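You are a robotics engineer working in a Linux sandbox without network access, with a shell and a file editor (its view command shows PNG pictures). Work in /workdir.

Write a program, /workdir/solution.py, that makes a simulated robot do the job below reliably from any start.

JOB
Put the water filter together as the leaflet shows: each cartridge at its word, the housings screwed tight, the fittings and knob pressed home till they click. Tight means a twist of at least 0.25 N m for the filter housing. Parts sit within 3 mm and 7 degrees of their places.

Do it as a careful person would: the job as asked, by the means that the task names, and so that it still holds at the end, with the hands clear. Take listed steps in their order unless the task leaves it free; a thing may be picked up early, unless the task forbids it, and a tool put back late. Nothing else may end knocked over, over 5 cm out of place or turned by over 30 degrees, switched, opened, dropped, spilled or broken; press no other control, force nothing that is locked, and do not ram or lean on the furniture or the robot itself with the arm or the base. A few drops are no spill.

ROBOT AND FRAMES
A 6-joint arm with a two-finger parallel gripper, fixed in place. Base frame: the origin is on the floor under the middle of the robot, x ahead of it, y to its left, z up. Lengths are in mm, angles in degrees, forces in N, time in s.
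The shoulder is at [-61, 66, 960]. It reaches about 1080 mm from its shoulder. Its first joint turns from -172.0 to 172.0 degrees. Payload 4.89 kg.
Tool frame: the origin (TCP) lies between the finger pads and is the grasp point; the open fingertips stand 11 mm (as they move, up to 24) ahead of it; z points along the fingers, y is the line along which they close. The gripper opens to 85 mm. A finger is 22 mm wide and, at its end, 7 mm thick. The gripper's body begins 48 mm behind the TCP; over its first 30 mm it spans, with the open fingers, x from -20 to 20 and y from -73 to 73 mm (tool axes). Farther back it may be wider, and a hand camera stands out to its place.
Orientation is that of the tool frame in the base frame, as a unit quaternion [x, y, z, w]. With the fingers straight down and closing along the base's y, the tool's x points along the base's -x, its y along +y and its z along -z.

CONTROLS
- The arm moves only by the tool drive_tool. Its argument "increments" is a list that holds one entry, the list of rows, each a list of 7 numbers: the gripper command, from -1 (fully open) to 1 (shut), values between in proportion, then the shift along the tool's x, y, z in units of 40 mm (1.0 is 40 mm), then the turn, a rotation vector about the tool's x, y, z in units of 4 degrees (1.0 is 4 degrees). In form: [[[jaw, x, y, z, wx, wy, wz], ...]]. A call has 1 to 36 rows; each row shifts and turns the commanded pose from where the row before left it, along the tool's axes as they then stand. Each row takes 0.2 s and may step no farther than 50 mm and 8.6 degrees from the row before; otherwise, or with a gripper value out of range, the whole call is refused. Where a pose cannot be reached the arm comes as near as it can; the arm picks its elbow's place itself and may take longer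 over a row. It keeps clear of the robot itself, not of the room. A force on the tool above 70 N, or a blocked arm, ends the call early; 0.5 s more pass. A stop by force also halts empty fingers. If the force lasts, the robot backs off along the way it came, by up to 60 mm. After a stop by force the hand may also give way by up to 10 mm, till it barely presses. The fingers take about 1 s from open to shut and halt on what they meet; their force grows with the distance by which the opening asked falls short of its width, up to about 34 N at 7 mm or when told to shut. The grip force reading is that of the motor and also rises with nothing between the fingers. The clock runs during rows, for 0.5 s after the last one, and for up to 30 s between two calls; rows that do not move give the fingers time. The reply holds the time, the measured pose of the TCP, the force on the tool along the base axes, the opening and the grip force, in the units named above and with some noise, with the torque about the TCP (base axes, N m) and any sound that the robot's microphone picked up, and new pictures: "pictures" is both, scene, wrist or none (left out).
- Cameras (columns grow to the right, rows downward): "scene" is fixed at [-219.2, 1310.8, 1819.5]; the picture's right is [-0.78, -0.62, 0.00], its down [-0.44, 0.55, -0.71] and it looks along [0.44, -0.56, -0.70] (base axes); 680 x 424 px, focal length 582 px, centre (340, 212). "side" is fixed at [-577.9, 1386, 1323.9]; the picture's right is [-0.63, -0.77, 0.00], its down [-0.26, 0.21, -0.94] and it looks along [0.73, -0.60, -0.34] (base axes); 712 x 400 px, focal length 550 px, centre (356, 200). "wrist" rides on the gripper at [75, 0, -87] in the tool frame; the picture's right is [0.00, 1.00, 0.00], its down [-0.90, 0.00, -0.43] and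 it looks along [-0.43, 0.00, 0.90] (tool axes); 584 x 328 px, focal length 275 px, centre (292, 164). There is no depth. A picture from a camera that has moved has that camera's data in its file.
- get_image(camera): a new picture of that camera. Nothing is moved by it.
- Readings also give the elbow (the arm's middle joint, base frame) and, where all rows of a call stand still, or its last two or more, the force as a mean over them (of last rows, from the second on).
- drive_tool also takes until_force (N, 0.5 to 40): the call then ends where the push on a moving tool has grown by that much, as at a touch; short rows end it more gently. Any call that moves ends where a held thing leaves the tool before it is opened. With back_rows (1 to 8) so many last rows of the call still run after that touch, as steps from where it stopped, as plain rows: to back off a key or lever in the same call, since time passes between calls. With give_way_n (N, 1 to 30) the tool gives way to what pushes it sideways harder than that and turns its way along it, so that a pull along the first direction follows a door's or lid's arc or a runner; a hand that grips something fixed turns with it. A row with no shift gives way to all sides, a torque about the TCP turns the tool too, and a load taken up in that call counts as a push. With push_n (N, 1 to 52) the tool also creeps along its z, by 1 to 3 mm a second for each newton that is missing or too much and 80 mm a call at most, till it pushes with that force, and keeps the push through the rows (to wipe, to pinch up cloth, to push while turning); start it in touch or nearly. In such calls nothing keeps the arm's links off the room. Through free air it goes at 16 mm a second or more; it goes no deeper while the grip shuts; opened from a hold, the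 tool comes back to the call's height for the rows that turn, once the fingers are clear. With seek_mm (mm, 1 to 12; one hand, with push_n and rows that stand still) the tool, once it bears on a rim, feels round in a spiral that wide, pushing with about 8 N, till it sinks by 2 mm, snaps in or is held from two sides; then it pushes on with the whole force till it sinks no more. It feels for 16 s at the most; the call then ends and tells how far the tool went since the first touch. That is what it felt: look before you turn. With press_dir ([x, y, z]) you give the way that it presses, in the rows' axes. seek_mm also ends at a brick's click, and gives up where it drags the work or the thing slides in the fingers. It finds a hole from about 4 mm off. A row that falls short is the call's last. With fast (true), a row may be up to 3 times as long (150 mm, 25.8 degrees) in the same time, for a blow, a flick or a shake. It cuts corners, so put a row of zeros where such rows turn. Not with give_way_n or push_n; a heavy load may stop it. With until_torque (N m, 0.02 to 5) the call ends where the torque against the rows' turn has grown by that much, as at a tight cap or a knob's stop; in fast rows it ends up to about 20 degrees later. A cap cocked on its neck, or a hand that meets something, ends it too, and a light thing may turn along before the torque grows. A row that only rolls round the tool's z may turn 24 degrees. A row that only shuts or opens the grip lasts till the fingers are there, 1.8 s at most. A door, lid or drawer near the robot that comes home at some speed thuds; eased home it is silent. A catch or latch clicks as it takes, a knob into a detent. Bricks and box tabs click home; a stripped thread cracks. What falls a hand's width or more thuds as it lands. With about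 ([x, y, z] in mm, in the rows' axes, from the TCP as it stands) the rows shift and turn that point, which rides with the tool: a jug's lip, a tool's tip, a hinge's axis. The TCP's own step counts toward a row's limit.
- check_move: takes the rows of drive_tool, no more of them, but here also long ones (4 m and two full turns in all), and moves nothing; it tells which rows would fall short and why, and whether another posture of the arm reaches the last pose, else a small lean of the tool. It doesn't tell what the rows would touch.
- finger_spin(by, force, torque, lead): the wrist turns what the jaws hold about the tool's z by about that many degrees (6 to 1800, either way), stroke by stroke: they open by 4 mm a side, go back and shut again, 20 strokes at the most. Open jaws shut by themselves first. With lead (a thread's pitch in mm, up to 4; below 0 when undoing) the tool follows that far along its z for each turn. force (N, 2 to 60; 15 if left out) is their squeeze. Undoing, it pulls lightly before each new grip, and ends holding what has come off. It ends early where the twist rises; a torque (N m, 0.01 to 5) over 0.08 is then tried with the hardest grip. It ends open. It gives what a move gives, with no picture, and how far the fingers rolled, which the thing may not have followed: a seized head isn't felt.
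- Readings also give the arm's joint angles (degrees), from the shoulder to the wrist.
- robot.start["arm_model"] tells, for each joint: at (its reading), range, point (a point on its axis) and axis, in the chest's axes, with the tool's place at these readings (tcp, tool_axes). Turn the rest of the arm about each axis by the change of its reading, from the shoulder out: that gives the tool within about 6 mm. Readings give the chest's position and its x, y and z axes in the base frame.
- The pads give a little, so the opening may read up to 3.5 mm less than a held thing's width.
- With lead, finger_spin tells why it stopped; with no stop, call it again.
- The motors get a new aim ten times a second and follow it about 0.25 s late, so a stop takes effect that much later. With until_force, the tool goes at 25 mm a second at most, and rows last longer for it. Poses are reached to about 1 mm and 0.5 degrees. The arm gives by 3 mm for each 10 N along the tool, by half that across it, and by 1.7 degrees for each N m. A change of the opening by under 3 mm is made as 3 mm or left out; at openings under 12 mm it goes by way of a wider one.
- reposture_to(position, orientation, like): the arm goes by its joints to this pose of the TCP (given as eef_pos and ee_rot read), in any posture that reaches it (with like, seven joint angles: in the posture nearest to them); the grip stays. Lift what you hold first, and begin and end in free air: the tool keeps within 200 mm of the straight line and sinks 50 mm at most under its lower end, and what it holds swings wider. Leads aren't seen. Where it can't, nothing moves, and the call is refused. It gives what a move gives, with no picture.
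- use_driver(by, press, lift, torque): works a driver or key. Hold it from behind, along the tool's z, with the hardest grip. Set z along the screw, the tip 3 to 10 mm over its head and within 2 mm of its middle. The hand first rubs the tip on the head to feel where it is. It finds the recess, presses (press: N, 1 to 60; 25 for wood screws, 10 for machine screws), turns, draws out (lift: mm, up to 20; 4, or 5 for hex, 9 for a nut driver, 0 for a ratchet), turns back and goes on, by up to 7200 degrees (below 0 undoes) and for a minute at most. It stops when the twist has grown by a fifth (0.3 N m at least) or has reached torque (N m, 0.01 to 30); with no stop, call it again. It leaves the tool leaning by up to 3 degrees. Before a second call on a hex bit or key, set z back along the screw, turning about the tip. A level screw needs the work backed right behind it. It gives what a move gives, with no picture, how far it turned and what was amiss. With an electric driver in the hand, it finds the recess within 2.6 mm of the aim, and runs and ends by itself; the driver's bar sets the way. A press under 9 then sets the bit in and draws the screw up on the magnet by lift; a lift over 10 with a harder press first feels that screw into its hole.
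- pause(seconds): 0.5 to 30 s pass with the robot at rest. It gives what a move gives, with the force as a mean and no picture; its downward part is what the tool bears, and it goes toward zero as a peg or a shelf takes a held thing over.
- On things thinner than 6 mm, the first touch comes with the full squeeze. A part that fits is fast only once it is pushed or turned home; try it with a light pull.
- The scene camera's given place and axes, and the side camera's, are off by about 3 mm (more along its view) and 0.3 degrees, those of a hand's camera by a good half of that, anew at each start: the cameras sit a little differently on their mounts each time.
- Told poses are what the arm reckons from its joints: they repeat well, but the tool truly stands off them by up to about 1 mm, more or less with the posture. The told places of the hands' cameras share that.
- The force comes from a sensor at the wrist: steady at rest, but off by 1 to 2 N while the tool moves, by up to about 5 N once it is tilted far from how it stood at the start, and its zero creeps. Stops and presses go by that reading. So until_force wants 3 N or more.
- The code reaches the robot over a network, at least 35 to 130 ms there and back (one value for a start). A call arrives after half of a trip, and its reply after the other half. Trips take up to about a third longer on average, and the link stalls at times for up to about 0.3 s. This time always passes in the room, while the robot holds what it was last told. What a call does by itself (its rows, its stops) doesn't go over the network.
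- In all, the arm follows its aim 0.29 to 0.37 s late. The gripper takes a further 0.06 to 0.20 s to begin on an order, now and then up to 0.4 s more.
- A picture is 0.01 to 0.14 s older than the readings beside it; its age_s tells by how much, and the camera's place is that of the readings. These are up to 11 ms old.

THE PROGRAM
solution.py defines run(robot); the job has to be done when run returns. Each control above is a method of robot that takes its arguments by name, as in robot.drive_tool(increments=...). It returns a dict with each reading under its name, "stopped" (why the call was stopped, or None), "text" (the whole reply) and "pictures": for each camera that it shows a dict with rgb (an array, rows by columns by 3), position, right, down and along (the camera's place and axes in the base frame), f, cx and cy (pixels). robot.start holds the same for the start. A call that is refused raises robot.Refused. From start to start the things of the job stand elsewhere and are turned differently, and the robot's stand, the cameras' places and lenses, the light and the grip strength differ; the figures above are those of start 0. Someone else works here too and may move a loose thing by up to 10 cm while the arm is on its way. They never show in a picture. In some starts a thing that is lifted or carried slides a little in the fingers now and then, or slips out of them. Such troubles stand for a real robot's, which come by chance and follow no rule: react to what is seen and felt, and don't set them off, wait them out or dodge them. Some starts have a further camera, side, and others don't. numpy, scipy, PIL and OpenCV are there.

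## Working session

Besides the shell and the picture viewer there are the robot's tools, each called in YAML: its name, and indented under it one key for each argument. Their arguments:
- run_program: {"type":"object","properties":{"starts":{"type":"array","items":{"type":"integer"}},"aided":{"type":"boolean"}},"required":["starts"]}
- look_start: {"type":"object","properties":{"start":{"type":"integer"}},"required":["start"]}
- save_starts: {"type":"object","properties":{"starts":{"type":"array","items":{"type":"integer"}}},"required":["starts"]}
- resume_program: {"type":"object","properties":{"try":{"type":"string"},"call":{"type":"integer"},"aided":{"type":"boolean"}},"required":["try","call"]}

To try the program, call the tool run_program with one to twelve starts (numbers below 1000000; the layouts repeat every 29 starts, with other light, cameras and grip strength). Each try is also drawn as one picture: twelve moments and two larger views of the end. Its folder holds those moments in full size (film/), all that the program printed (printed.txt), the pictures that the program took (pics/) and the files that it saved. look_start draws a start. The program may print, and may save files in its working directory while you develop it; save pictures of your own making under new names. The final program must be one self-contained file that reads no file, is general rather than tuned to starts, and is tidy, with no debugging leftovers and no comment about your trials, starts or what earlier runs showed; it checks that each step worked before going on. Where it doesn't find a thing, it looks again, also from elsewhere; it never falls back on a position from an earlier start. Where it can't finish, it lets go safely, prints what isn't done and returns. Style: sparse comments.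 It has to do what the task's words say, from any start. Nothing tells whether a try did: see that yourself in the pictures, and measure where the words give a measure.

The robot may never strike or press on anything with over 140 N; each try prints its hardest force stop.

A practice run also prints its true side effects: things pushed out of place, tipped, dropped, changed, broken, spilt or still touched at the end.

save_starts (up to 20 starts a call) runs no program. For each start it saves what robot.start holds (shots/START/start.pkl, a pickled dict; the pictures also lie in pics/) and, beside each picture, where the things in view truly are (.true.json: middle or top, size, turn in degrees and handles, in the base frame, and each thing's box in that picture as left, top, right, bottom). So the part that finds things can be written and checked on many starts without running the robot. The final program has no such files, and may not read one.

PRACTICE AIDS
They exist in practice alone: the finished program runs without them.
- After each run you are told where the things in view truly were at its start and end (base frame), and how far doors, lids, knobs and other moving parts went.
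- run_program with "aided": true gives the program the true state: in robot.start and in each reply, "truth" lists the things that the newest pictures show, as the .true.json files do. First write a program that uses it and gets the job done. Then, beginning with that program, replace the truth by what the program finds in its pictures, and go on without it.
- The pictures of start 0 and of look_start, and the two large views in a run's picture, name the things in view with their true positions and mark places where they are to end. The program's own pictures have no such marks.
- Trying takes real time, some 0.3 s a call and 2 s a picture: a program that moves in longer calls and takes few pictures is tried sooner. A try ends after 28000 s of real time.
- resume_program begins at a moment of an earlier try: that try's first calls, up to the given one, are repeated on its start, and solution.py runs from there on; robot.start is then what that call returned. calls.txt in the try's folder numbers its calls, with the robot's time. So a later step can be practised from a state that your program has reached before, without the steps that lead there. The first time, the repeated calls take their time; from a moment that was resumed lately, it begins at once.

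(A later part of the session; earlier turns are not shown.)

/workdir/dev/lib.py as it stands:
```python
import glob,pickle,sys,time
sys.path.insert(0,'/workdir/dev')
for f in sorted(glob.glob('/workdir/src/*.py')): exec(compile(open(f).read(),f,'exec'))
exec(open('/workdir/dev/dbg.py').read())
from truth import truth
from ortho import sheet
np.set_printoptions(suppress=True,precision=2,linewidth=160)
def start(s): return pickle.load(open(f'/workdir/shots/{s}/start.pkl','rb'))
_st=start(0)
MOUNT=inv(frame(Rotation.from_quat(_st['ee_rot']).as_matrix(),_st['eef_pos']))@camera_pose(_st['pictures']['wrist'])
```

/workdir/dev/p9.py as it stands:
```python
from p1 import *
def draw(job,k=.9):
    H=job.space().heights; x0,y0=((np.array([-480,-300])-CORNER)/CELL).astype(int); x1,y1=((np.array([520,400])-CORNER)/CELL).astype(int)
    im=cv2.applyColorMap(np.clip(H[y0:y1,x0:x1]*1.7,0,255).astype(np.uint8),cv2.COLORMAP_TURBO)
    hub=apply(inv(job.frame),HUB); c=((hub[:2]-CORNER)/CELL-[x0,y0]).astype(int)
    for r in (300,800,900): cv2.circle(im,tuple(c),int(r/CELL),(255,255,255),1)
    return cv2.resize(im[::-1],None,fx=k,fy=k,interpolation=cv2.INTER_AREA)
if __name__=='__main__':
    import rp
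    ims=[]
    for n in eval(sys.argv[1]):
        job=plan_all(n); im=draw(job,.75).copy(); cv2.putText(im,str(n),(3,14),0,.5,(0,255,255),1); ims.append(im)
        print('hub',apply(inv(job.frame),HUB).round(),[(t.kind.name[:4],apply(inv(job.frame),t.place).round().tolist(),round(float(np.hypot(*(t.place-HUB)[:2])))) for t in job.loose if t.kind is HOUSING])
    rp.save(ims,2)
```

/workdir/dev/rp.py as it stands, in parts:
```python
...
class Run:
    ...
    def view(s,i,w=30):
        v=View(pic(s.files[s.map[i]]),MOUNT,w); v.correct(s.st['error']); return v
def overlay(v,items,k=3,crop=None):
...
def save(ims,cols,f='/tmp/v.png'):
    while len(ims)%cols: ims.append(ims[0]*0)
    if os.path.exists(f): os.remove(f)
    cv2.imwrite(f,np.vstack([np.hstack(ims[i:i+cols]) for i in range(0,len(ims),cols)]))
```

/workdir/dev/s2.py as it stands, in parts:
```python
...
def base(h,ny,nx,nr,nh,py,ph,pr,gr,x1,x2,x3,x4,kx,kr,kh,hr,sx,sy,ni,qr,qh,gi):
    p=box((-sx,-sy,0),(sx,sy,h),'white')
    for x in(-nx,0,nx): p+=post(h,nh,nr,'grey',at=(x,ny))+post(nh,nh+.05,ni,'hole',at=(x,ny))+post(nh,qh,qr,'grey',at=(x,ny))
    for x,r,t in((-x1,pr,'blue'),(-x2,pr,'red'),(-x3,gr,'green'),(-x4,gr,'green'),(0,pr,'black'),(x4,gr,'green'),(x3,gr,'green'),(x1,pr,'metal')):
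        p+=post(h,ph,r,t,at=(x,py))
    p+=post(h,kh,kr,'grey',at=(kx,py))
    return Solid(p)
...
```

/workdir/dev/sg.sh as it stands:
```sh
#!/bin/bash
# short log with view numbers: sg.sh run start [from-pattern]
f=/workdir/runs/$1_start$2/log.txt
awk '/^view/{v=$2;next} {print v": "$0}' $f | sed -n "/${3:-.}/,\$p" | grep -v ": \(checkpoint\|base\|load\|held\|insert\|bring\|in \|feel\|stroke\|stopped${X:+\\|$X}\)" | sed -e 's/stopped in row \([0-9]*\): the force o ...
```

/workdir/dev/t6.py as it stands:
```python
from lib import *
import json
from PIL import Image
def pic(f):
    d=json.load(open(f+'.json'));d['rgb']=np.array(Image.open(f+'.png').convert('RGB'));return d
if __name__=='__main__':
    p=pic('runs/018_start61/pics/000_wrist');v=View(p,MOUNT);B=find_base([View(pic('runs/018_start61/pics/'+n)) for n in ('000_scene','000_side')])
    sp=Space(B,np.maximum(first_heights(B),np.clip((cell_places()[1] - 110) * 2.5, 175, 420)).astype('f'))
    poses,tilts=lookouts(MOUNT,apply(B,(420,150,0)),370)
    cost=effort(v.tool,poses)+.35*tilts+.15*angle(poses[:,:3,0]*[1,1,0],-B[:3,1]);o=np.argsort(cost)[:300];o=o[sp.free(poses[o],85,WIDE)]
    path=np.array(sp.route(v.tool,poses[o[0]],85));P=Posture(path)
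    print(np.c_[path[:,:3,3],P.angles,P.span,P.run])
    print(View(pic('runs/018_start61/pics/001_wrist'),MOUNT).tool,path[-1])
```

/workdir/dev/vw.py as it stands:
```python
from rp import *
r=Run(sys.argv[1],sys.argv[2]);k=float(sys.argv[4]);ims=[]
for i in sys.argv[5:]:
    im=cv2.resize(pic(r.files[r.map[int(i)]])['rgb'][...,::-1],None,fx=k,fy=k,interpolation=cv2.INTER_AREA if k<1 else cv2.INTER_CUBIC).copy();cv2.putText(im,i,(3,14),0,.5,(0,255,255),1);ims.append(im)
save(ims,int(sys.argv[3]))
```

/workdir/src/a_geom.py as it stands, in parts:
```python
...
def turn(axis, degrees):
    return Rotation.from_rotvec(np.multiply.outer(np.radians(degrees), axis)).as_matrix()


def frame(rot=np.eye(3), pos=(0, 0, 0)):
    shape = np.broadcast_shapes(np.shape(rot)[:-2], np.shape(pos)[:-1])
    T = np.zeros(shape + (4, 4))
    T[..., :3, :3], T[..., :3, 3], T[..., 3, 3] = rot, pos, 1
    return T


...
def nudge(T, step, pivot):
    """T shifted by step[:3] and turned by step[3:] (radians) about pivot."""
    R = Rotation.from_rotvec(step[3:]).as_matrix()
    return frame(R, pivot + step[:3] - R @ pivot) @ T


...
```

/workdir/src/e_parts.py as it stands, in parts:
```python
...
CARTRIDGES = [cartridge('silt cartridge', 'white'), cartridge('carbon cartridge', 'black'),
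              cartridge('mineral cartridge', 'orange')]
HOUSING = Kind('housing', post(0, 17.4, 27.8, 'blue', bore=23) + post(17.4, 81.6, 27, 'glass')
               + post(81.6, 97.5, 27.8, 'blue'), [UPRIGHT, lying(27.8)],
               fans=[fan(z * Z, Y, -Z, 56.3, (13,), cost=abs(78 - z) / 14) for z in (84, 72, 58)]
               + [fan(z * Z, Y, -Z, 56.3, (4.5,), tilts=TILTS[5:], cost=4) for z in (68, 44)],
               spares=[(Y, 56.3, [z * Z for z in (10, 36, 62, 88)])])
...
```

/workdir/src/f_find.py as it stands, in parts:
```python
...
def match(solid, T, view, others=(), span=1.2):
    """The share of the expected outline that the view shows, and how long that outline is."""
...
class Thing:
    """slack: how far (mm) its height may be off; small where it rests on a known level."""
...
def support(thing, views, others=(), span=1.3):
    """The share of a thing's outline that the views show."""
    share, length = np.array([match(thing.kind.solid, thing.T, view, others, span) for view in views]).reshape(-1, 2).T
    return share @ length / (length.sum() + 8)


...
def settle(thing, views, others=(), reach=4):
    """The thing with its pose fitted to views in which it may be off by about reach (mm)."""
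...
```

View /tmp/v.png

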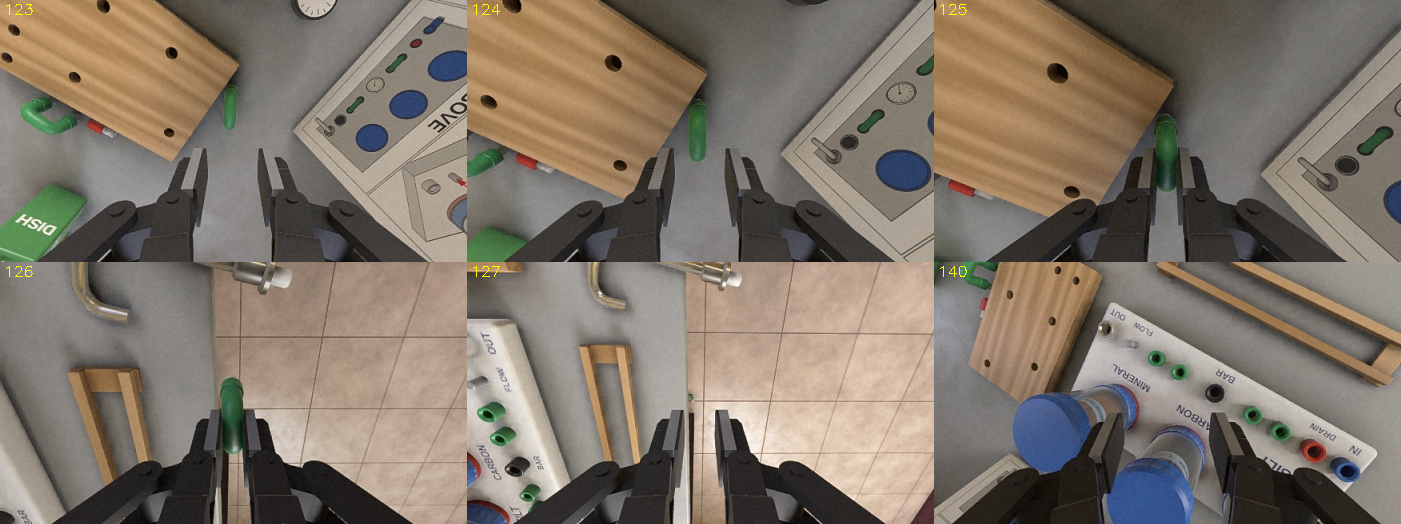

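```bash
cd /workdir; cat src/c_view.py; cd dev; X=confirm ./sg.sh 028 203 "LET FALL housing" | head -50
```

```text
# ---------------------------------------------------------------- pictures

PALEST = 3.2


def ramp(x, low, high):
    return np.clip((x - low) / (high - low), 0, 1)


def levels(share):
    """An image of shares from 0 to 1, packed into bytes."""
    return np.clip(share * 255 + .5, 0, 255).astype(np.uint8)


def shares(image):
    return image * np.float32(1 / 255) if image.dtype == np.uint8 else image


def sample(image, uv):
    uv = np.asarray(uv, np.float32)
    flat = uv.reshape(-1, 2)
    rows = -(-len(flat) // 4096)
    grid = np.zeros((rows * 4096 if rows > 1 else max(len(flat), 1), 2), np.float32)
    grid[:len(flat)] = flat
    out = cv2.remap(image, grid.reshape(max(rows, 1), -1, 2), None, cv2.INTER_LINEAR,
                    borderMode=cv2.BORDER_REPLICATE)
    return shares(out.reshape(len(grid), -1)[:len(flat)].reshape(uv.shape[:-1] + image.shape[2:]))


def disc(radius):
    n = int(radius + .5)
    return (np.hypot(*np.mgrid[-n:n + 1, -n:n + 1]) <= radius + .3).astype(np.uint8)


def camera_pose(picture):
    axes = np.column_stack([picture[k] for k in ('right', 'down', 'along')])
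    return frame(Rotation.from_matrix(axes).as_matrix(), picture['position'])


class View:
    """A picture with its camera, its colour classes and, on the wrist, the fingers before it."""

    def __init__(self, picture, mount=None, width=85):
        self.rgb = np.asarray(picture['rgb'])
        self.f, self.middle = picture['f'], np.array([picture['cx'], picture['cy']]) - .5
        self.size = np.array(self.rgb.shape[1::-1])
        self.told = camera_pose(picture)
        self.tool = None if mount is None else self.told @ inv(mount)
        self.fingers = None if mount is None else fingers(round(width))
        self.correct(np.eye(4))
        self.classify()

    def correct(self, error):
        self.error, self.pose = error, self.told @ error
        self.eye, self.R = self.pose[:3, 3], self.pose[:3, :3]

    def classify(self):
        rgb = self.rgb.astype(np.float32)
        smooth = cv2.GaussianBlur(rgb, (0, 0), .7)
        few = smooth[::4, ::4].reshape(-1, 3)
        few = few[(few.max(1) > 55) & (few.max(1) < 245)]
        logs = np.log(few + 1)
        tint = logs - logs.mean(1, keepdims=True)
        cast = np.array([.08, 0, -.08])
        for width in (.15, .1, .06, .06):
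            weight = np.exp(-np.sum((tint - cast) ** 2, 1) / (2 * width ** 2)) + 1e-12
            cast = weight @ tint / weight.sum()
        self.level = float(np.exp(weight @ logs.mean(1) / weight.sum()))
        gain = np.exp(-cast).astype(np.float32)
        balanced = smooth * (gain + (1 - gain) * ramp(smooth.min(2, keepdims=True), 215, 250))
        hue, _, value = cv2.split(cv2.cvtColor(balanced, cv2.COLOR_RGB2HSV))
        sat = (value - balanced.min(2)) / (value + 8)
        light = value / self.level

        def band(middle, half, soft):
            return ramp(np.abs(wrap(hue - middle)), half + soft, half)

        plain, dark = ramp(sat, .42, .27), levels(ramp(light, 1.1, .7))
        self.tones = {'red': levels(band(0, 13, 6) * ramp(sat, .3, .5)),
                      'green': levels(band(125, 40, 20) * ramp(sat, .18, .38)),
                      'blue': levels(band(218, 22, 15) * ramp(sat, .22, .42)),
                      'glass': levels(band(218, 30, 20) * ramp(sat, .06, .2)),
                      'orange': levels(band(21, 7, 6) * ramp(sat, .4, .56)),
                      'wood': levels(band(30, 12, 8) * ramp(sat, .17, .3) * ramp(sat, .78, .65)),
                      'white': levels(plain * ramp(light, .35, .65)),
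                      'black': levels(ramp(light, .85, .55) * ramp(sat, .5, .35)),
                      'grey': levels(plain), 'hole': dark, 'hand': dark}
        self.light, self.pallor = light, levels(balanced.min(2) / self.level / PALEST)
        self.colour = cv2.GaussianBlur(rgb, (0, 0), .55)

    def clear(self):
        """Where the fingers don't hide the bench."""
        uv = np.stack(np.meshgrid(*(np.arange(n // 4) * 4 + 1.5 for n in self.size)), -1)
        clear = np.isinf(self.screened(self.rays(uv.reshape(-1, 2)))).reshape(uv.shape[:2]).astype(np.float32)
        return levels(cv2.resize(cv2.erode(clear, np.ones((3, 3))), tuple(self.size)))

    def bare(self):
        """Where the picture shows a wide, even surface."""
        smooth = np.log(cv2.GaussianBlur(self.rgb.astype(np.float32), (0, 0), 1.1) + 25)
        slope = np.hypot(cv2.Sobel(smooth, -1, 1, 0), cv2.Sobel(smooth, -1, 0, 1)).max(2) / 8
        even = (slope < np.clip(3.2 * np.percentile(slope, 30), .012, .025)) & (self.clear > 127)
        _, labels, stats, _ = cv2.connectedComponentsWithStats(
            cv2.morphologyEx(even.astype(np.uint8), cv2.MORPH_OPEN, disc(2.5)), connectivity=4)
        wide = (stats[labels, cv2.CC_STAT_AREA] > 9000) & (labels > 0)
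        return cv2.morphologyEx(levels(wide), cv2.MORPH_CLOSE, disc(2))

    def cues(self):
        """For each tone, a map of where it stands out from its surroundings."""
        def relative(image):
            small = cv2.medianBlur(np.clip(image[::2, ::2] * 80, 8, 255).astype(np.uint8), 51)
            return image * 80 / cv2.resize(small, tuple(self.size))
        plain, busy = shares(self.tones['grey']), 1 - shares(self.bare)
        dark = levels(ramp(relative(self.light), .85, .55) * busy)
        floor = cv2.morphologyEx(self.light, cv2.MORPH_OPEN, disc(np.clip(11 * self.f / (self.eye[2] - TABLE), 3, 25)))
        return {**self.tones, 'black': dark, 'hole': dark,
                'white': levels(ramp(relative(PALEST * shares(self.pallor)), 1, 1.25) * plain * busy),
                'metal': levels(ramp(self.light / (floor + .05), 1.03, 1.35) * plain)}

    def zoom(self, distance):
        """By how much tolerances in pixels widen for what is that near."""
        return max(1, self.f / distance / 1.3)

    def project(self, points):
        p = (np.asarray(points, float) - self.eye) @ self.R
        return self.f * p[..., :2] / np.maximum(p[..., 2:], 1e-3) + self.middle

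    def rays(self, uv):
        uv = (np.asarray(uv, float) - self.middle) / self.f
        return unit(np.concatenate([uv, np.ones_like(uv[..., :1])], -1) @ self.R.T)

    def ground(self, uv, z):
        ray = self.rays(uv)
        return self.eye + ray * ((z - self.eye[2]) / np.minimum(ray[..., 2], -1e-6))[..., None]

    def inside(self, uv, margin=2):
        return np.all((uv >= margin) & (uv <= self.size - 1 - margin), -1)

    def cast(self, solid, T, rays):
        return solid.cast(apply(inv(T), self.eye), rays @ T[:3, :3])

    def screened(self, rays, others=()):
        """How far each ray goes before it meets the fingers or one of the others."""
        depth = np.full(len(rays), np.inf)
        for solid, T in ([(self.fingers, self.tool)] if self.fingers else []) + list(others):
            depth = np.minimum(depth, self.cast(solid, T, rays)[0])
        return depth

    def shows(self, points, others=(), margin=4):
        points = np.asarray(points, float).reshape(-1, 3)
        reach = np.linalg.norm(points - self.eye, axis=1)
        return (self.inside(self.project(points), margin)
                & (self.screened(unit(points - self.eye), others) > reach - 2))

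    def tone_at(self, tone, uv):
        """How well the picture at uv (points by places by 2) suits each point's tone."""
        out = np.ones(uv.shape[:-1], np.float32)
        for t in np.unique(tone):
            if TONES[t] in self.tones:
                out[tone == t] = sample(self.tones[TONES[t]], uv[tone == t])
        return out


# ---------------------------------------------------------------- fitting models to pictures

BRIGHTNESS = np.array([{'hand': -2, 'black': -2, 'hole': -2, 'white': 1}.get(t, 0) for t in TONES])
VIVID = np.array([t in ('red', 'green', 'blue', 'orange', 'wood') for t in TONES])


class Outline:
    """The edges that a solid at pose T should show in a view."""

    def __init__(self, view, solid, T, others=()):
        self.view = view
        points = apply(T, solid.outline(apply(inv(T), view.eye)))
        uv = view.project(points)
        index = np.flatnonzero(view.inside(uv, 3))
        points, uv = points[index], uv[index]
        run = view.project(points + .1 * solid.runs[index] @ T[:3, :3].T) - uv
        normal = unit(run[:, ::-1] * [1, -1])
        reach = np.linalg.norm(points - view.eye, axis=1)
        keep = np.linalg.norm(run, axis=1) > .02 * view.f / reach
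        rays = view.rays(np.vstack([uv - .3 * normal, uv + .3 * normal, uv - 1.6 * normal, uv + 1.6 * normal]))
        depth, piece = (x.reshape(4, -1) for x in view.cast(solid, T, rays))
        play = 4 + .8 * np.abs(solid.limb[index])
        mine = (piece[:2] == solid.owner[index]) & (np.abs(depth[:2] - reach) < play)
        flip = mine[1] & ~mine[0]
        tone = solid.tone[piece]
        inner, outer = np.where(flip, tone[3], tone[2]), np.where(flip, tone[2], tone[3])
        keep &= (mine[0] ^ mine[1]) & (tone[0] != tone[1]) & (inner != outer) & (inner > 0)
        keep &= (tone[0] == tone[2]) & (tone[1] == tone[3]) & (inner != TONE['glass'])
        keep &= depth[:2].min(0) > reach - play
        normal[flip] *= -1
        keep = np.flatnonzero(keep)
        rays = view.rays(np.vstack([uv[keep] - 2 * normal[keep], uv[keep] + 2 * normal[keep]]))
        keep = keep[view.screened(rays, others).reshape(2, -1).min(0) > reach[keep]]
        self.index, self.points, self.uv, self.normal = index[keep], points[keep], uv[keep], normal[keep]
        self.inner, self.outer = inner[keep], outer[keep]
        self.zoom = view.zoom(reach[keep].mean()) if len(keep) else 1

    def __len__(self):
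        return len(self.index)

    def evidence(self, uv):
        """How much each place (points by places by 2) looks like its edge, and the contrast there."""
        view, n = self.view, self.normal[:, None]
        step = sample(view.colour, uv - .7 * n) - sample(view.colour, uv + .7 * n)
        contrast = np.sqrt(np.sum(step ** 2, -1)) / view.level
        within, without = uv - 1.7 * n, uv + 1.7 * n
        suits, spills = view.tone_at(self.inner, within), view.tone_at(self.inner, without)
        beyond = view.tone_at(self.outer, without)
        rise = sample(view.light, within) - sample(view.light, without)
        sign = np.sign(BRIGHTNESS[self.inner] - BRIGHTNESS[self.outer])[:, None]
        vivid, vivid_beyond = VIVID[self.inner][:, None], VIVID[self.outer][:, None]
        gate = np.where(vivid, np.clip(suits - spills * (self.outer != TONE['hole'])[:, None], 0, 1),
                        suits * np.where(vivid_beyond | (sign == 0), 1, ramp(sign * rise, -.02, .08)))
        gate = gate * (.3 + .7 * beyond)
        busy = np.isin(self.inner, (TONE['metal'], TONE['paper']))
        if busy.any():
            step = sample(view.colour, without[busy]) - sample(view.colour, uv[busy] + 3.2 * n[busy])
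            gate[busy] /= 1 + np.sum(step ** 2, -1) / (.1 * view.level) ** 2
        if TONE['paper'] in self.inner:
            gate *= .3 + .7 * sample(view.bare, uv + 9 * n)
        return gate * contrast ** 2 / (contrast ** 2 + .1 ** 2), contrast

    def search(self, span):
        """For each point: where along its normal the edge lies, and how sure that is."""
        span = span * self.zoom
        s = np.arange(-np.ceil(span) - .5, np.ceil(span) + .6, .5)
        strength, contrast = self.evidence(self.uv[:, None] + s[:, None] * self.normal[:, None])
        left, mid, right = contrast[:, :-2], contrast[:, 1:-1], contrast[:, 2:]
        strength = strength[:, 1:-1] * ((mid >= left) & (mid > right))
        k = np.argmax(strength * (mid + .02) ** .25 * np.exp(-.5 * (s[1:-1] / span) ** 2), 1)
        i = np.arange(len(k))
        fine = .25 * (left - right)[i, k] / np.minimum((left - 2 * mid + right)[i, k], -1e-6)
        return s[1:-1][k] + np.clip(fine, -.3, .3), strength[i, k]

    def rates(self):
        """How the edge's place (px) changes as each point moves (mm)."""
        view = self.view
        p = (self.points - view.eye) @ view.R
        g = np.column_stack([self.normal, -np.sum(self.normal * p[:, :2], 1) / p[:, 2]])
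        return (g * (view.f / p[:, 2:])) @ view.R.T
81: LET FALL housing 4 36 ([-265, -2. , 153. ]) t 90 y -163.3)
81: dropped None 0.0 []
81: seek housing [398.3 896.5 952]
85: admit housing 0.66 False ([-393, -38, 1]) t 0 y 0.1)
85: REVIEW
95: shares []
95: CARRY housing ([-349. , 148, 27]) t 90 y -39.5) to ([-0, 32, 40]) t 0 y -135.0) seated cost 4.8 gape 74.3 tilts [30. 60]
97: pick housing short 0.4 None opening 56.9 56.3 F [-0.66 0.2 0]
100: seated housing 0.69 1 [0. -1.1 0.1 0. ]
101: seated housing 0.73 1 [0.1 -0.1 0.5 0. ]
102: seated housing 0.66 1 [0. 0.1 0.4 0. ]
102: DONE housing 467.1
102: CARRY housing ([-328, -169, 27]) t 89 y 36.6) to ([-86, 32, 40]) t 0 y 75.0) seated cost 4.8 gape 74.3 tilts [38. 52]
104: pick housing short 0.9 None opening 56.4 56.3 F [-2.31 2.29 0]
107: seated housing 0.75 1 [0. -0.6 0.4 0. ]
108: seated housing 0.69 1 [0. -0.7 0.3 0. ]
109: seated housing 0.67 1 [0. -0.1 0.6 0. ]
109: DONE housing 552.6
109: CARRY housing ([-393, -41, 1]) t 0 y 0.4) to ([86, 32, 40]) t 0 y -15.0) seated cost 3.0 gape 74.3 tilts [39. 38]
111: pick housing short 1.3 None opening 56.4 56.3 F [-1.54 0.29 0]
125: CARRY housing ([-392, -43, -0]) t 0 y 0.5) to ([86, 32, 40]) t 0 y -60.0) seated cost 2.9 gape 74.3 tilts [38. 38]
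127: pick housing short 0.4 None opening 55.7 56.3 F [-2.19 1.13 0]
141: CARRY housing ([-392, -42, -0]) t 0 y 0.4) to ([86, 32, 40]) t 0 y 0.0) seated cost 3.0 gape 74.3 tilts [38. 38]
143: pick housing short 2.3 None opening 55.7 56.3 F [-2.05 1.33 1]
157: CARRY housing ([-394. , -41, -0]) t 0 y 0.2) to ([86, 32, 40]) t 0 y 30.0) seated cost 3.2 gape 74.3 tilts [38. 38]
159: pick housing short 0.7 None opening 55.7 56.3 F [-1.94 1.11 0]
173: CARRY housing ([-393, -42, -0]) t 0 y 0.7) to ([86, 32, 40]) t 0 y 60.0) seated cost 3.4 gape 74.3 tilts [38. 38]
175: pick housing short 0.4 None opening 55.7 56.3 F [-2.05 1.02 1.7 ]
189: CARRY housing ([-392, -40, -0]) t 0 y 0.3) to ([86, 32, 40]) t 0 y -135.0) seated cost 3.5 gape 74.3 tilts [38. 38]
191: pick housing short 0.8 None opening 55.7 56.3 F [-2.18 1.31 -0]
205: CARRY housing ([-392, -38, -0]) t 0 y 0.3) to ([86, 32, 40]) t 0 y 90.0) seated cost 3.8 gape 74.3 tilts [38. 38]
207: pick housing short 0.8 None opening 55.7 56.3 F [-1.93 1.19 -0]
221: CARRY housing ([-392, -37, -0]) t 0 y 0.4) to ([86, 32, 40]) t 0 y 15.0) seated cost 4.0 gape 74.3 tilts [38. 38]
223: pick housing short 0.4 None opening 54.7 56.3 F [-1.48 0.56 -0]
237: CARRY housing ([-391, -35, -0]) t 0 y 0.1) to ([86, 32, 40]) t 0 y -90.0) seated cost 4.2 gape 74.3 tilts [30. 30]
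239: pick housing short 0.3 None opening 55.9 56.3 F [-1.77 1.04 -0]
253: CARRY housing ([-390, -35, -0]) t 0 y -0.1) to ([86, 32, 40]) t 0 y 45.0) seated cost 4.2 gape 74.3 tilts [38. 38]
255: pick housing short 0.7 None opening 54.5 56.3 F [-1.62 0.48 0. ]
269: CARRY housing ([-391, -37, -0]) t 0 y 0.2) to ([86, 32, 40]) t 0 y 75.0) seated cost 4.5 gape 74.3 tilts [38. 38]
271: pick housing short 1.3 None opening 55.2 56.3 F [-1.33 0.93 -0]
285: CARRY housing ([-390, -34, -0]) t 0 y -0.4) to ([86, 32, 40]) t 0 y 165.0) seated cost 4.5 gape 74.3 tilts [38. 38]
287: pick housing short 0.3 None opening 55.7 56.3 F [-1.76 1.78 0]
301: CARRY housing ([-389. , -33, -0]) t 0 y -0.4) to ([86, 32, 40]) t 0 y -165.0) seated cost 4.8 gape 74.3 tilts [30. 30]
303: pick housing short 0.5 None opening 55.7 56.3 F [-1.47 1.22 -0]
317: CARRY housing ([-388, -28, -0]) t 0 y -1.2) to ([86, 32, 40]) t 0 y 120.0) seated cost 5.4 gape 74.3 tilts [30. 30]
319: pick housing short 0.6 None opening 55.7 56.3 F [-1.55 0.88 -0]
333: CARRY housing ([-390, -34, -0]) t 0 y -0.7) to ([86, 32, 40]) t 0 y 105.0) seated cost 6.8 gape 74.3 tilts [38. 38]
335: pick housing short 2.0 None opening 54.5 56.3 F [-1.55 0.82 -0]
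349: CARRY housing ([-389, -31, -0]) t 0 y -0.9) to ([86, 32, 40]) t 0 y 150.0) seated cost 5.6 gape 74.3 tilts [30. 30]
351: pick housing short 0.3 None opening 55.7 56.3 F [-0.99 1.36 -0]
```

```bash
cd /workdir/dev; awk '/^view 111 /,/^view 126 /' ../runs/028_start203/log.txt | cut -c1-200 | head -70; python vw.py 028 203 3 0.8 110 111 112 113 114 115
```

```text
view 111 [359. 907. 865.] 557.6
confirm housing 0.64 [ 0.1  0.3 -0.4] 0.7
pick housing short 1.3 None opening 56.4 56.3 F [-1.54  0.29  0.31]
view 112 [379. 942. 817.] 563.2
held 0.59 [-0.1 -0.5  0.9][ 0.  -0.4 -0. ]
bring True 20 None 56.4
view 113 [443. 464. 946.] 568.2
load housing 0.49 [-0.  -0.2  0.1][-0.2 -0.1  0.1] slid 0.57 [-1.  -0.2  1.2][ 0.1 -0.2 -0.1] 
base 0.62 185 [-0.  -0.4 -0.1] 0.0
insert housing 0 0
feel 75.4 sunk 0.3 [-0.36 -0.02  6.43]
view 114 [443. 464. 940.] 573.8
load housing 0.53 [0.4 0.1 0.3][-0.2  0.2  0.1] slid 0.6 [-1.9  0.   2.7][ 0.3 -0.4 -0.2] 
base 0.57 203 [ 0.1 -0.2 -0.2] -0.04
insert housing 3 0
feel 74.8 sunk 0.2 [-0.27  0.52  6.24]
view 115 [444. 466. 940.] 579.3
load housing 0.52 [0.1 0.  0.1][-0.   0.1  0. ] slid 0.57 [-1.3  0.1  1.3][ 0.2 -0.5 -0.2] 
base 0.61 186 [ 0.  -0.1 -0.1] -0.05
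insert housing -3 0
feel 74.4 sunk 0.4 [-0.51 -0.06  6.65]
view 116 [440. 462. 940.] 584.6
load housing 0.52 [-0.4  0.   0. ][-0.  -1.1  0. ] slid 0.64 [-2.6 -0.   2.1][ 0.5 -1.9 -0.4] 
base 0.55 213 [ 0.1 -0.1 -0.2] -0.04
insert housing 0 2.8
feel 74.8 sunk 0.1 [-0.17 -0.02  6.32]
view 117 [440. 466. 940.] 590.2
load housing 0.54 [-0.2 -0.1  0.1][ 0.1 -0.6 -0. ] slid 0.63 [-1.6 -0.1  1.4][ 0.3 -1.6 -0.2] 
base 0.57 224 [ 0.1 -0.  -0.2] -0.04
insert housing 0 -2.8
feel 74.9 sunk 0.1 [-0.63 -0.22  6.92]
view 118 [443. 462. 941.] 595.5
load housing 0.5 [-0.2  0.   0. ][-0.1 -0.6  0.1] slid 0.62 [-1.6 -0.1  1.4][ 0.3 -1.5 -0.2] 
base 0.57 234 [ 0.1  0.1 -0.1] -0.01
insert housing 0 0
feel 74.6 sunk 0.2 [-0.34 -0.53  7.7 ]
view 119 [441. 464. 941.] 600.8
load housing 0.49 [-0.2 -0.   0.1][-0.  -0.6  0. ] slid 0.61 [-1.6 -0.   1.5][ 0.2 -1.5 -0.2] 
base 0.55 240 [-0.1 -0.2 -0.2] -0.02
insert housing 6 0
feel 74.7 sunk 0.1 [-0.33  0.06  6.12]
view 120 [446. 468. 940.] 606.2
load housing 0.51 [-0.1 -0.   0.1][-0.  -0.2  0. ] slid 0.63 [-1.5 -0.   1.4][ 0.3 -0.9 -0.2] 
base 0.6 204 [ 0.  -0.1 -0.1] 0.01
insert housing -6 0
feel 74.8 sunk 0.2 [-1.1  -0.56  7.26]
view 121 [436. 459. 940.] 612.0
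load housing 0.49 [-0.1  0.   0. ][-0.  -0.2  0. ] slid 0.62 [-1.5 -0.   1.4][ 0.3 -1.  -0.2] 
base 0.6 272 [ 0.2  0.1 -0.1] -0.06
insert housing 9 0
feel 74.6 sunk 0.3 [0.03 0.88 6.41]
view 122 [447. 470. 940.] 617.6
load housing 0.51 [-0.1  0.   0.1][ 0.  -0.3 -0. ] slid 0.63 [-1.4  0.   1.4][ 0.3 -1.  -0.2] 
base 0.6 200 [-0.   0.1 -0. ] 0.02
insert housing -9 0
feel 74.7 sunk 0.0 [ 0.2  -0.88  6.9 ]
view 123 [435. 456. 941.] 623.2
bring True 20 None 56.4
view 124 [381. 941. 831.] 628.2
load housing 0.32 [-0.7 -0.  -0.4][-0.2 -0.9  0.1] slid 0.67 [-2.6  0.1  2.5][-0.2 -4.8  0.2] SLID
view 125 [347. 887. 904.] 635.5
confirm housing 0.6 [-0.2  0.7  0. ] 0.0
CARRY housing (array([-392.8,  -43.1,   -0.5]), 'tilt', 0.1, 'yaw', 0.5) to (array([86., 32., 40.]), 'tilt', 0.0, 'yaw', -60.0) seated cost 2.9 gape 74.3 tilts [38. 38.]
view 126 [364. 877. 917.] 638.0
```

View /tmp/v.png

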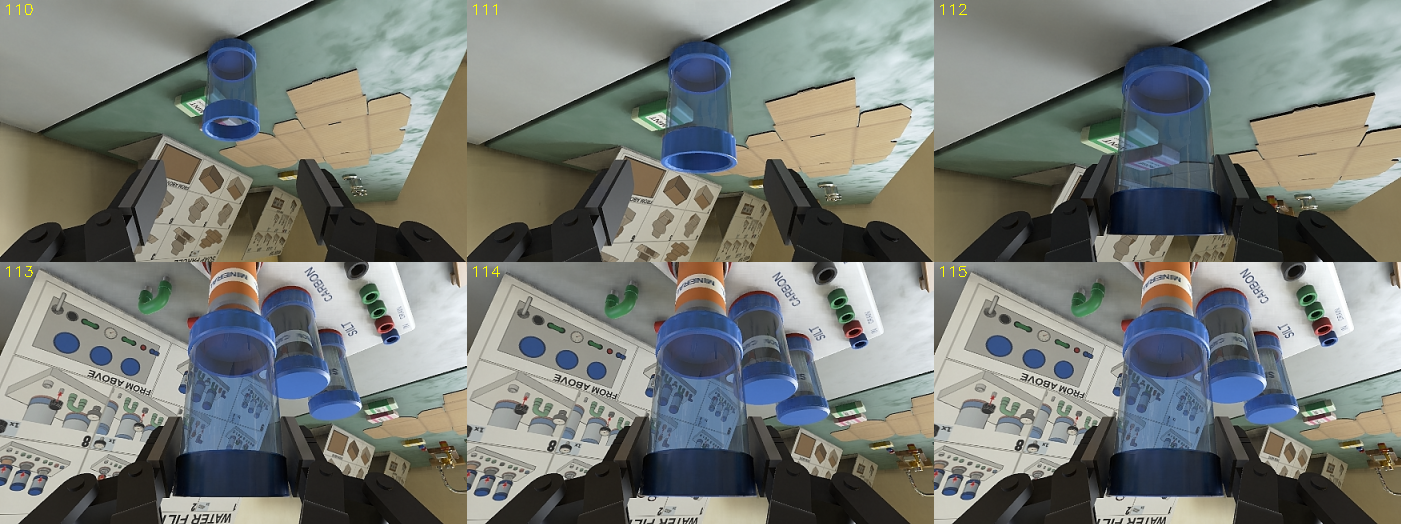

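```bash
cd /workdir/dev; X=confirm ./sg.sh 028 209 "LET FALL gauge" | head -24; echo; X=confirm ./sg.sh 028 210 "LET FALL elbow" | head -24; echo;  X=confirm ./sg.sh 028 231 "LET FALL housing" | head -24; cat ../runs/028_start209/printed.txt; ls ../runs/028_start209 | head -30
```

```text
244: LET FALL gauge 11 25 ([410, 44, 183]) t 142 y -10.5)
244: dropped None 0.0 [heard: snap, heard: thud]
244: seek gauge [76.3 -567.5 949]
248: admit gauge 0.27 False ([482, -112. , 41]) t 80 y 88.8)
260: admit gauge 0.04 True ([-325, 250, 16]) t 89 y 58.3)
272: admit gauge 0.29 False ([395, -76. , 42]) t 166 y -69.0)
274: admit gauge 0.29 False ([-404, 44, 26]) t 115 y -24.6)
276: admit gauge 0.22 False ([55, -65. , 35]) t 86 y 86.3)
276: REVIEW
286: shares []
288: admit gauge 0.05 True ([-325, 255, 16]) t 89 y 55.0)
288: seek gauge None
300: admit gauge 0.03 False ([-309, 220, 42]) t 94 y 91.9)
302: admit gauge 0.25 False ([-5, -66, 38]) t 86 y 85.1)
314: admit gauge 0.16 False ([68, -61, 36]) t 83 y 100.8)

170: LET FALL elbow 7 24 ([-130, -39, 87]) t 0 y 109.9)
170: dropped None 0.0 [heard: snap]
170: seek elbow [361.6 617.1 897]
174: admit elbow 0.39 False ([-130, -53, 27]) t 13 y -64.8)
176: admit elbow 0.44 False ([-126, -24, 28]) t 43 y 146.4)
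176: REVIEW
186: shares [(elbo, 0.19)]
188: admit elbow 0.58 False ([-119, -34, 30]) t 27 y 132.7)
188: CARRY elbow ([-119, -34, 30]) t 27 y 132.7) to ([-130, -42, 28]) t 0 y 0.0) seated cost 5.5 gape 51.0 tilts [28. 0]
190: pick elbow short 0.7 None opening 34.1 33 F [-0.28 -0.27 1]
193: seated elbow 0.13 1 [0. -1. 0.2 -7]
195: seated elbow 0.2 2 [0. -1. 0.2 -6]
195: seek elbow [367.83 628.04 786]
199: admit elbow 0.74 True ([-152, 14, 7]) t 89 y -130.6)
199: REVIEW
209: shares []
209: REVIEW
219: shares []

86: LET FALL housing 7 24 ([-278, -45. , 232]) t 89 y 44.7)
86: dropped None 0.0 [heard: thud]
86: seek housing [710.7 -516.9 1002]
90: admit housing 0.69 False ([-286, 152. , 27]) t 90 y -3.0)
90: REVIEW
100: shares [(hous, 0.01)]
102: admit housing 0.02 True ([-302, 177, 28]) t 90 y -88.5)
102: CARRY housing ([-284, 152, 27]) t 90 y -3.2) to ([-0, 32, 40]) t 0 y -120.0) seated cost 3.9 gape 74.3 tilts [39. 52]
104: pick housing short 0.7 None opening 56.2 56.3 F [-1.44 -0.46 -0]
105: dropped stopped in row 5: the held thing left the tool; the commanded pose is now the measured one 0.0 [heard: thud]
105: seek housing [707.6 -653.8 913]
109: admit housing 0.66 True ([-290, 155, 28]) t 90 y -4.1)
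109: REVIEW
119: shares []
119: CARRY housing ([-292, 154, 28]) t 90 y -3.9) to ([-0, 32, 40]) t 0 y -120.0) seated cost 3.8 gape 74.3 tilts [38. 52]
121: pick housing short 1.1 None opening 55.5 56.3 F [-1. -0.22 -1]
124: seated housing 0.62 1 [0. -0.8 0.1 0. ]
125: seated housing 0.63 1 [0. -0.4 0.2 0. ]
126: seated housing 0.62 1 [0. 0. 0.4 0. ]
126: DONE housing 564.9
126: CARRY housing ([-320, -104, -0]) t 0 y 0.1) to ([-86, 32, 40]) t 0 y -45.0) seated cost 1.5 gape 74.3 tilts [0. 0]
128: pick housing short 1.0 None opening 57.0 56.3 F [0.43 0.3 -0]
131: seated housing 0.6 1 [0. -0.6 0.5 0. ]
132: seated housing 0.59 1 [0. -0.5 0.4 0. ]
Stopped: no gauge was found
['seal', 'cartridge', 'housing', 'stopper', 'gauge'] 13
calls.txt
film
film.png
log.txt
pics
printed.txt
solution.py
state00.pkl
state01.pkl
state02.pkl
state03.pkl
state04.pkl
state05.pkl
state06.pkl
state07.pkl
state08.pkl
state09.pkl
state10.pkl
state11.pkl
state12.pkl
state13.pkl
```

```bash
cd /workdir/dev; python vw.py 028 209 2 1 245 246 && cp /tmp/v.png /tmp/v1.png;  python vw.py 028 210 2 1 198 199 && cp /tmp/v.png /tmp/v2.png; X=confirm ./sg.sh 028 231 "DONE housing" | tail -32; python -c "
import cv2,numpy as np
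cv2.imwrite('/tmp/v.png',np.vstack([cv2.imread('/tmp/v1.png'),cv2.imread('/tmp/v2.png')]))"
```

```text
126: DONE housing 564.9
126: CARRY housing ([-320, -104, -0]) t 0 y 0.1) to ([-86, 32, 40]) t 0 y -45.0) seated cost 1.5 gape 74.3 tilts [0. 0]
128: pick housing short 1.0 None opening 57.0 56.3 F [0.43 0.3 -0]
131: seated housing 0.6 1 [0. -0.6 0.5 0. ]
132: seated housing 0.59 1 [0. -0.5 0.4 0. ]
133: seated housing 0.61 1 [0. -0.7 0.4 0. ]
133: DONE housing 648.0
133: seek housing None
```

View /tmp/v.png

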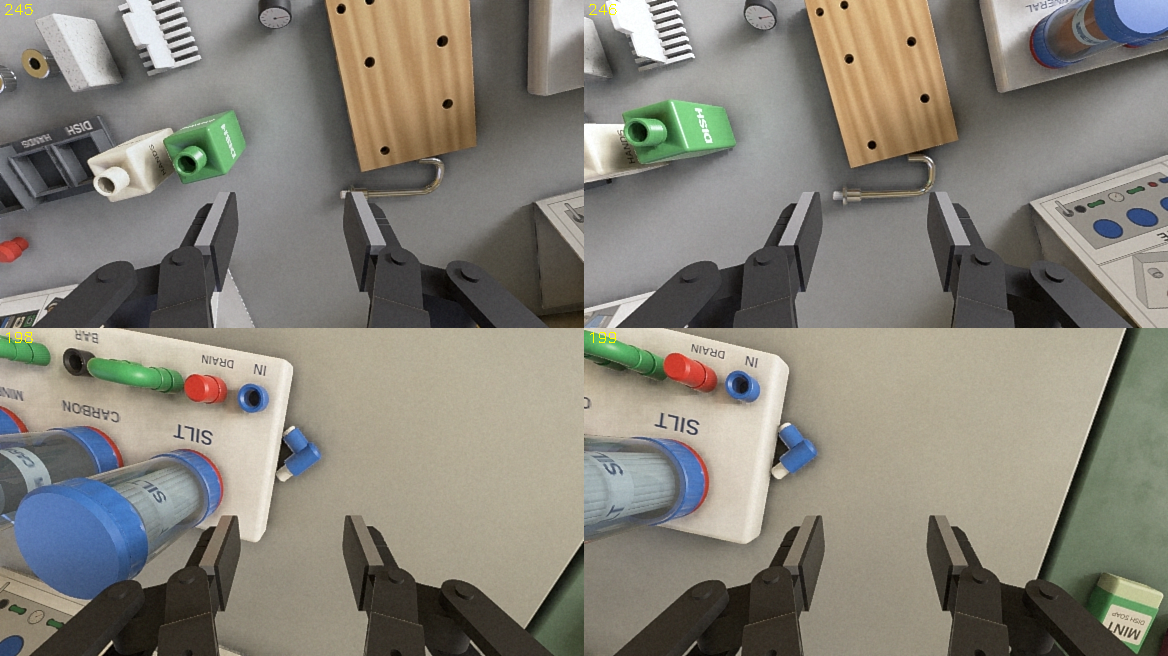

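```bash
cd /workdir; cat dev/rp.py dev/q2.py dev/p16.py | head -90; grep -H "CARRY silt" runs/02[3-8]*/log.txt | grep "'tilt', \(8\|9\)" | cut -c1-150; grep -H "CARRY knob" runs/02[3-8]*/log.txt | grep -v "'tilt', 0.., 'yaw', [-0-9.]*) to" | cut -c1-150
```

```text
from t6 import *
import re
class Run:
    def __init__(s,run,start,state=0):
        s.d=f'/workdir/runs/{run}_start{start}/'
        s.files=sorted((f[:-4] for f in glob.glob(s.d+'pics/*_wrist.png')),key=lambda f:int(f.split('/')[-1].split('_')[0]))
        s.st=pickle.load(open(s.d+'state%02d.pkl'%state,'rb')); s.base=s.st['base']
        s.log=open(s.d+'log.txt').read().split('\n')
        s.map={};j=0
        for l in s.log:
            m=re.match(r'view (\d+) \[(.*)\]',l)
            if m:
                t=np.array(m[2].split(),float)
                while np.linalg.norm((camera_pose(json.load(open(s.files[j]+'.json')))@inv(MOUNT))[:3,3]-t)>6: j+=1
                s.map[int(m[1])]=j;j+=1
    def view(s,i,w=30):
        v=View(pic(s.files[s.map[i]]),MOUNT,w); v.correct(s.st['error']); return v
def overlay(v,items,k=3,crop=None):
    im=cv2.resize(v.rgb,None,fx=k,fy=k,interpolation=cv2.INTER_CUBIC)[...,::-1].copy(); pts=[]
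    for solid,T,col in items:
        e=Outline(v,solid,T); pts.append(e.uv)
        for u in e.uv: cv2.circle(im,tuple(((u+.5)*k-.5).round().astype(int)),1,col,-1)
    if crop:
        c=((np.vstack(pts).min(0)+np.vstack(pts).max(0))/2*k).astype(int); w,h=crop
        x=int(np.clip(c[0]-w//2,0,im.shape[1]-w));y=int(np.clip(c[1]-h//2,0,im.shape[0]-h)); im=im[y:y+h,x:x+w]
    return im
def save(ims,cols,f='/tmp/v.png'):
    while len(ims)%cols: ims.append(ims[0]*0)
    if os.path.exists(f): os.remove(f)
    cv2.imwrite(f,np.vstack([np.hstack(ims[i:i+cols]) for i in range(0,len(ims),cols)]))
from rp import *
note=print
import lib
lib.note=print
import t6
class A: pass
def job_of(r):
    j=Job.__new__(Job); j.steps=leaflet_steps(); j.failures=[]; j.cover=0; load(j,r.st); return j
if __name__=='__main__':
  ims=[]
  for st,idx,yaw in ((73,(157,158,159,160,162),0),):
    r=Run('023',st,15); j=job_of(r); site=j.steps[-1][0]
    part=[t for t in j.loose if t.kind is SPOUT][0]; 
    for i in idx:
        part.T=j.base.T@site.home@spin(yaw); t=time.time(); v=r.view(i,9 if i==157 else 27)
        j.sight_seated(part,site,v); print(i,round(time.time()-t,2),(inv(j.base.T)@part.T)[:3,2])
  for st in (63,66):
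    r=Run('023',st,15); j=job_of(r); site=j.steps[-1][0]
    part=[t for t in j.loose if t.kind is SPOUT][0]
    k=[n for n,l in enumerate(r.log) if l.startswith('seated spout')][0]
    i0=int([l for l in r.log[:k] if l.startswith('view')][-1].split()[1])
    for i in range(i0,i0+4):
        part.T=j.base.T@site.home@spin(-45 if st==66 else 0); v=r.view(i,27)
        j.sight_seated(part,site,v); print(i,(inv(j.base.T)@part.T)[:3,2]); ims.append(overlay(v,[(SPOUT.solid,part.T,(0,0,255))],2,(400,400)))
  save(ims,4)
from p9 import *
import rp
def jobat(run,start,n):
    d=pickle.load(open(f'/workdir/runs/{run}_start{start}/state%02d.pkl'%n,'rb'));job=Job(Dummy);load(job,d);job.arm.aim=d['aim']
    d0=pickle.load(open(f'/workdir/runs/{run}_start{start}/state00.pkl','rb'))
    job.extent=[Thing(BASE,d0['base'])]+[Thing(KINDS[n],T) for n,T,s in d0['loose']];job.seek=lambda *a:None
    return job
def cases():
    a=jobat('027',141,10);b=jobat('027',134,5);c=jobat('027',137,6);d=jobat('027',119,0)
    p=[t for t in b.loose if t.kind is CARTRIDGES[2]][0];p.T=b.base.T@shift(-196.6,61.7,0)@spin(31.4)@lying(18.8)
    far=max((t for t in c.loose if t.kind is HOUSING),key=lambda t:np.linalg.norm(t.place-HUB))
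    return [(a,[t for t in a.loose if t.kind is LINK][0]),(b,p),(c,far),(d,[t for t in d.loose if t.kind is ELBOW][0])]
if __name__=='__main__':
    ims=[]
    for job,part in cases():
        im=draw(job,.75).copy();ims.append(im)
        pl=job.planner(part);print(part.kind.name,job.local(part.T),pl.start.picks.costs.min(),np.isfinite(pl.start.picks.costs).sum(),np.hypot(*(part.place-HUB)[:2]))
    rp.save(ims,2)
runs/028_start210/log.txt:CARRY silt cartridge (array([-97.3, 103.8,  18.5]), 'tilt', 90.1, 'yaw', 89.8) to (array([-86.,  32.,  28.]), 'tilt', 0.0, '
runs/027_start130/log.txt:CARRY knob (array([ 245.7, -146.7,    9.2]), 'tilt', 18.9, 'yaw', -0.8) to (array([ 98., -42.,  30.]), 'tilt', 0.0, 'yaw', 3
runs/027_start130/log.txt:CARRY knob (array([ 245.8, -141.7,   12.7]), 'tilt', 19.5, 'yaw', 0.1) to (array([ 98., -42.,  30.]), 'tilt', 0.0, 'yaw', 30
runs/027_start130/log.txt:CARRY knob (array([ 248.1, -147.6,   15. ]), 'tilt', 25.0, 'yaw', -1.2) to (array([ 98., -42.,  30.]), 'tilt', 0.0, 'yaw', 4
runs/027_start130/log.txt:CARRY knob (array([ 248.7, -151.3,   16.5]), 'tilt', 24.9, 'yaw', -0.3) to (array([ 98., -42.,  30.]), 'tilt', 0.0, 'yaw', 3
runs/027_start130/log.txt:CARRY knob (array([ 248.5, -147.7,   15.9]), 'tilt', 30.5, 'yaw', -0.9) to (array([ 98., -42.,  30.]), 'tilt', 0.0, 'yaw', 4
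```

```bash
cd /workdir/dev; X=confirm ./sg.sh 028 210 "LET FALL cartridge" | head -12; grep -H "CARRY .* cartridge" ../runs/02[3-8]*/log.txt | grep "'tilt', \(8\|9\)" | cut -c1-130; cat t6.py | head -30
```

```text
51: LET FALL 8 13 ([-94, 71, 79]) t 0 y 29.9)
51: dropped None 0.0 []
51: seek silt [461.4 584.3 926]
55: admit silt 0.38 True ([-198, -104, 0]) t 0 y 0.1)
57: admit silt 0.45 True ([-97, 103, 18]) t 90 y 89.8)
57: REVIEW
67: shares [(gaug, 0.47)]
69: admit gauge 0.72 True ([196, 57, 7]) t 0 y -0.0)
69: CARRY silt ([-97, 103, 18]) t 90 y 89.8) to ([-86, 32, 28]) t 0 y 75.0) seated cost 11.5 gape 49.0 tilts [21. 70]
71: pick silt short 0.6 None opening 36.4 37 F [-0.29 -0.49 1]
74: seated silt 0.7 1 [0.1 0.2 0.6 0. ]
74: DONE silt 287.7
../runs/028_start209/log.txt:CARRY carbon cartridge (array([-58.6, -83.2,  28.8]), 'tilt', 91.9, 'yaw', -74.1) to (array([ 0., 32.
../runs/028_start210/log.txt:CARRY silt cartridge (array([-97.3, 103.8,  18.5]), 'tilt', 90.1, 'yaw', 89.8) to (array([-86.,  32.,
../runs/028_start212/log.txt:CARRY carbon cartridge (array([-162.9,  -89.4,   19.9]), 'tilt', 92.9, 'yaw', -2.2) to (array([364.5,
../runs/028_start212/log.txt:CARRY carbon cartridge (array([365. ,  52.8,  18.6]), 'tilt', 90.0, 'yaw', 90.0) to (array([ 0., 32.,
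from lib import *
import json
from PIL import Image
def pic(f):
    d=json.load(open(f+'.json'));d['rgb']=np.array(Image.open(f+'.png').convert('RGB'));return d
if __name__=='__main__':
    p=pic('runs/018_start61/pics/000_wrist');v=View(p,MOUNT);B=find_base([View(pic('runs/018_start61/pics/'+n)) for n in ('000_scene','000_side')])
    sp=Space(B,np.maximum(first_heights(B),np.clip((cell_places()[1] - 110) * 2.5, 175, 420)).astype('f'))
    poses,tilts=lookouts(MOUNT,apply(B,(420,150,0)),370)
    cost=effort(v.tool,poses)+.35*tilts+.15*angle(poses[:,:3,0]*[1,1,0],-B[:3,1]);o=np.argsort(cost)[:300];o=o[sp.free(poses[o],85,WIDE)]
    path=np.array(sp.route(v.tool,poses[o[0]],85));P=Posture(path)
    print(np.c_[path[:,:3,3],P.angles,P.span,P.run])
    print(View(pic('runs/018_start61/pics/001_wrist'),MOUNT).tool,path[-1])
```

```bash
cd /workdir/dev; cat > f1.py <<'E'
from rp import *
import sys
def flip(t): return Thing(t.kind, nudge(t.T, np.r_[0,0,0,np.pi*t.T[:3,0]], t.place), t.slack)
def loc(p,tilt,yaw): return frame(turn(Z,yaw)@turn(Y,tilt),p)
cases=[('028',210,3,CARTRIDGES[0],loc((-97.3,103.8,18.5),90,89.8),(56,57)),
('028',203,6,HOUSING,loc((-393,-38,0),0,0),(84,85)),
('028',231,6,HOUSING,loc((-290,155,28),90,-4.1),(108,109)),]
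ims=[]
for run,st,n,kind,L,idx in cases:
    r=Run(run,st,n);vs=[r.view(i,50) for i in idx];t=Thing(kind,r.base@L)
    for s in (t,flip(t)):
        s=settle(settle(s,vs),vs,(),2);print(st,kind.name,round(support(s,vs),3),[np.round(match(kind.solid,s.T,v),2) for v in vs])
        ims.append(overlay(vs[0],[(kind.solid,s.T,(0,0,255))],3,(420,420)))
    ims.append(overlay(vs[1],[(kind.solid,s.T,(0,0,255))][:1],3,(420,420)))
save(ims,3)
E
OMP_NUM_THREADS=1 python f1.py
```

```text
210 silt cartridge 0.441 [array([  0.44, 194.  ]), array([  0.46, 192.  ])]
210 silt cartridge 0.401 [array([  0.41, 196.  ]), array([  0.41, 206.  ])]
203 housing 0.624 [array([  0.68, 100.  ]), array([  0.61, 104.  ])]
203 housing 0.515 [array([  0.52, 155.  ]), array([  0.51, 160.  ])]
231 housing 0.658 [array([ 0.64, 88.  ]), array([  0.7, 121. ])]
231 housing 0.515 [array([  0.48, 111.  ]), array([  0.58, 120.  ])]
```

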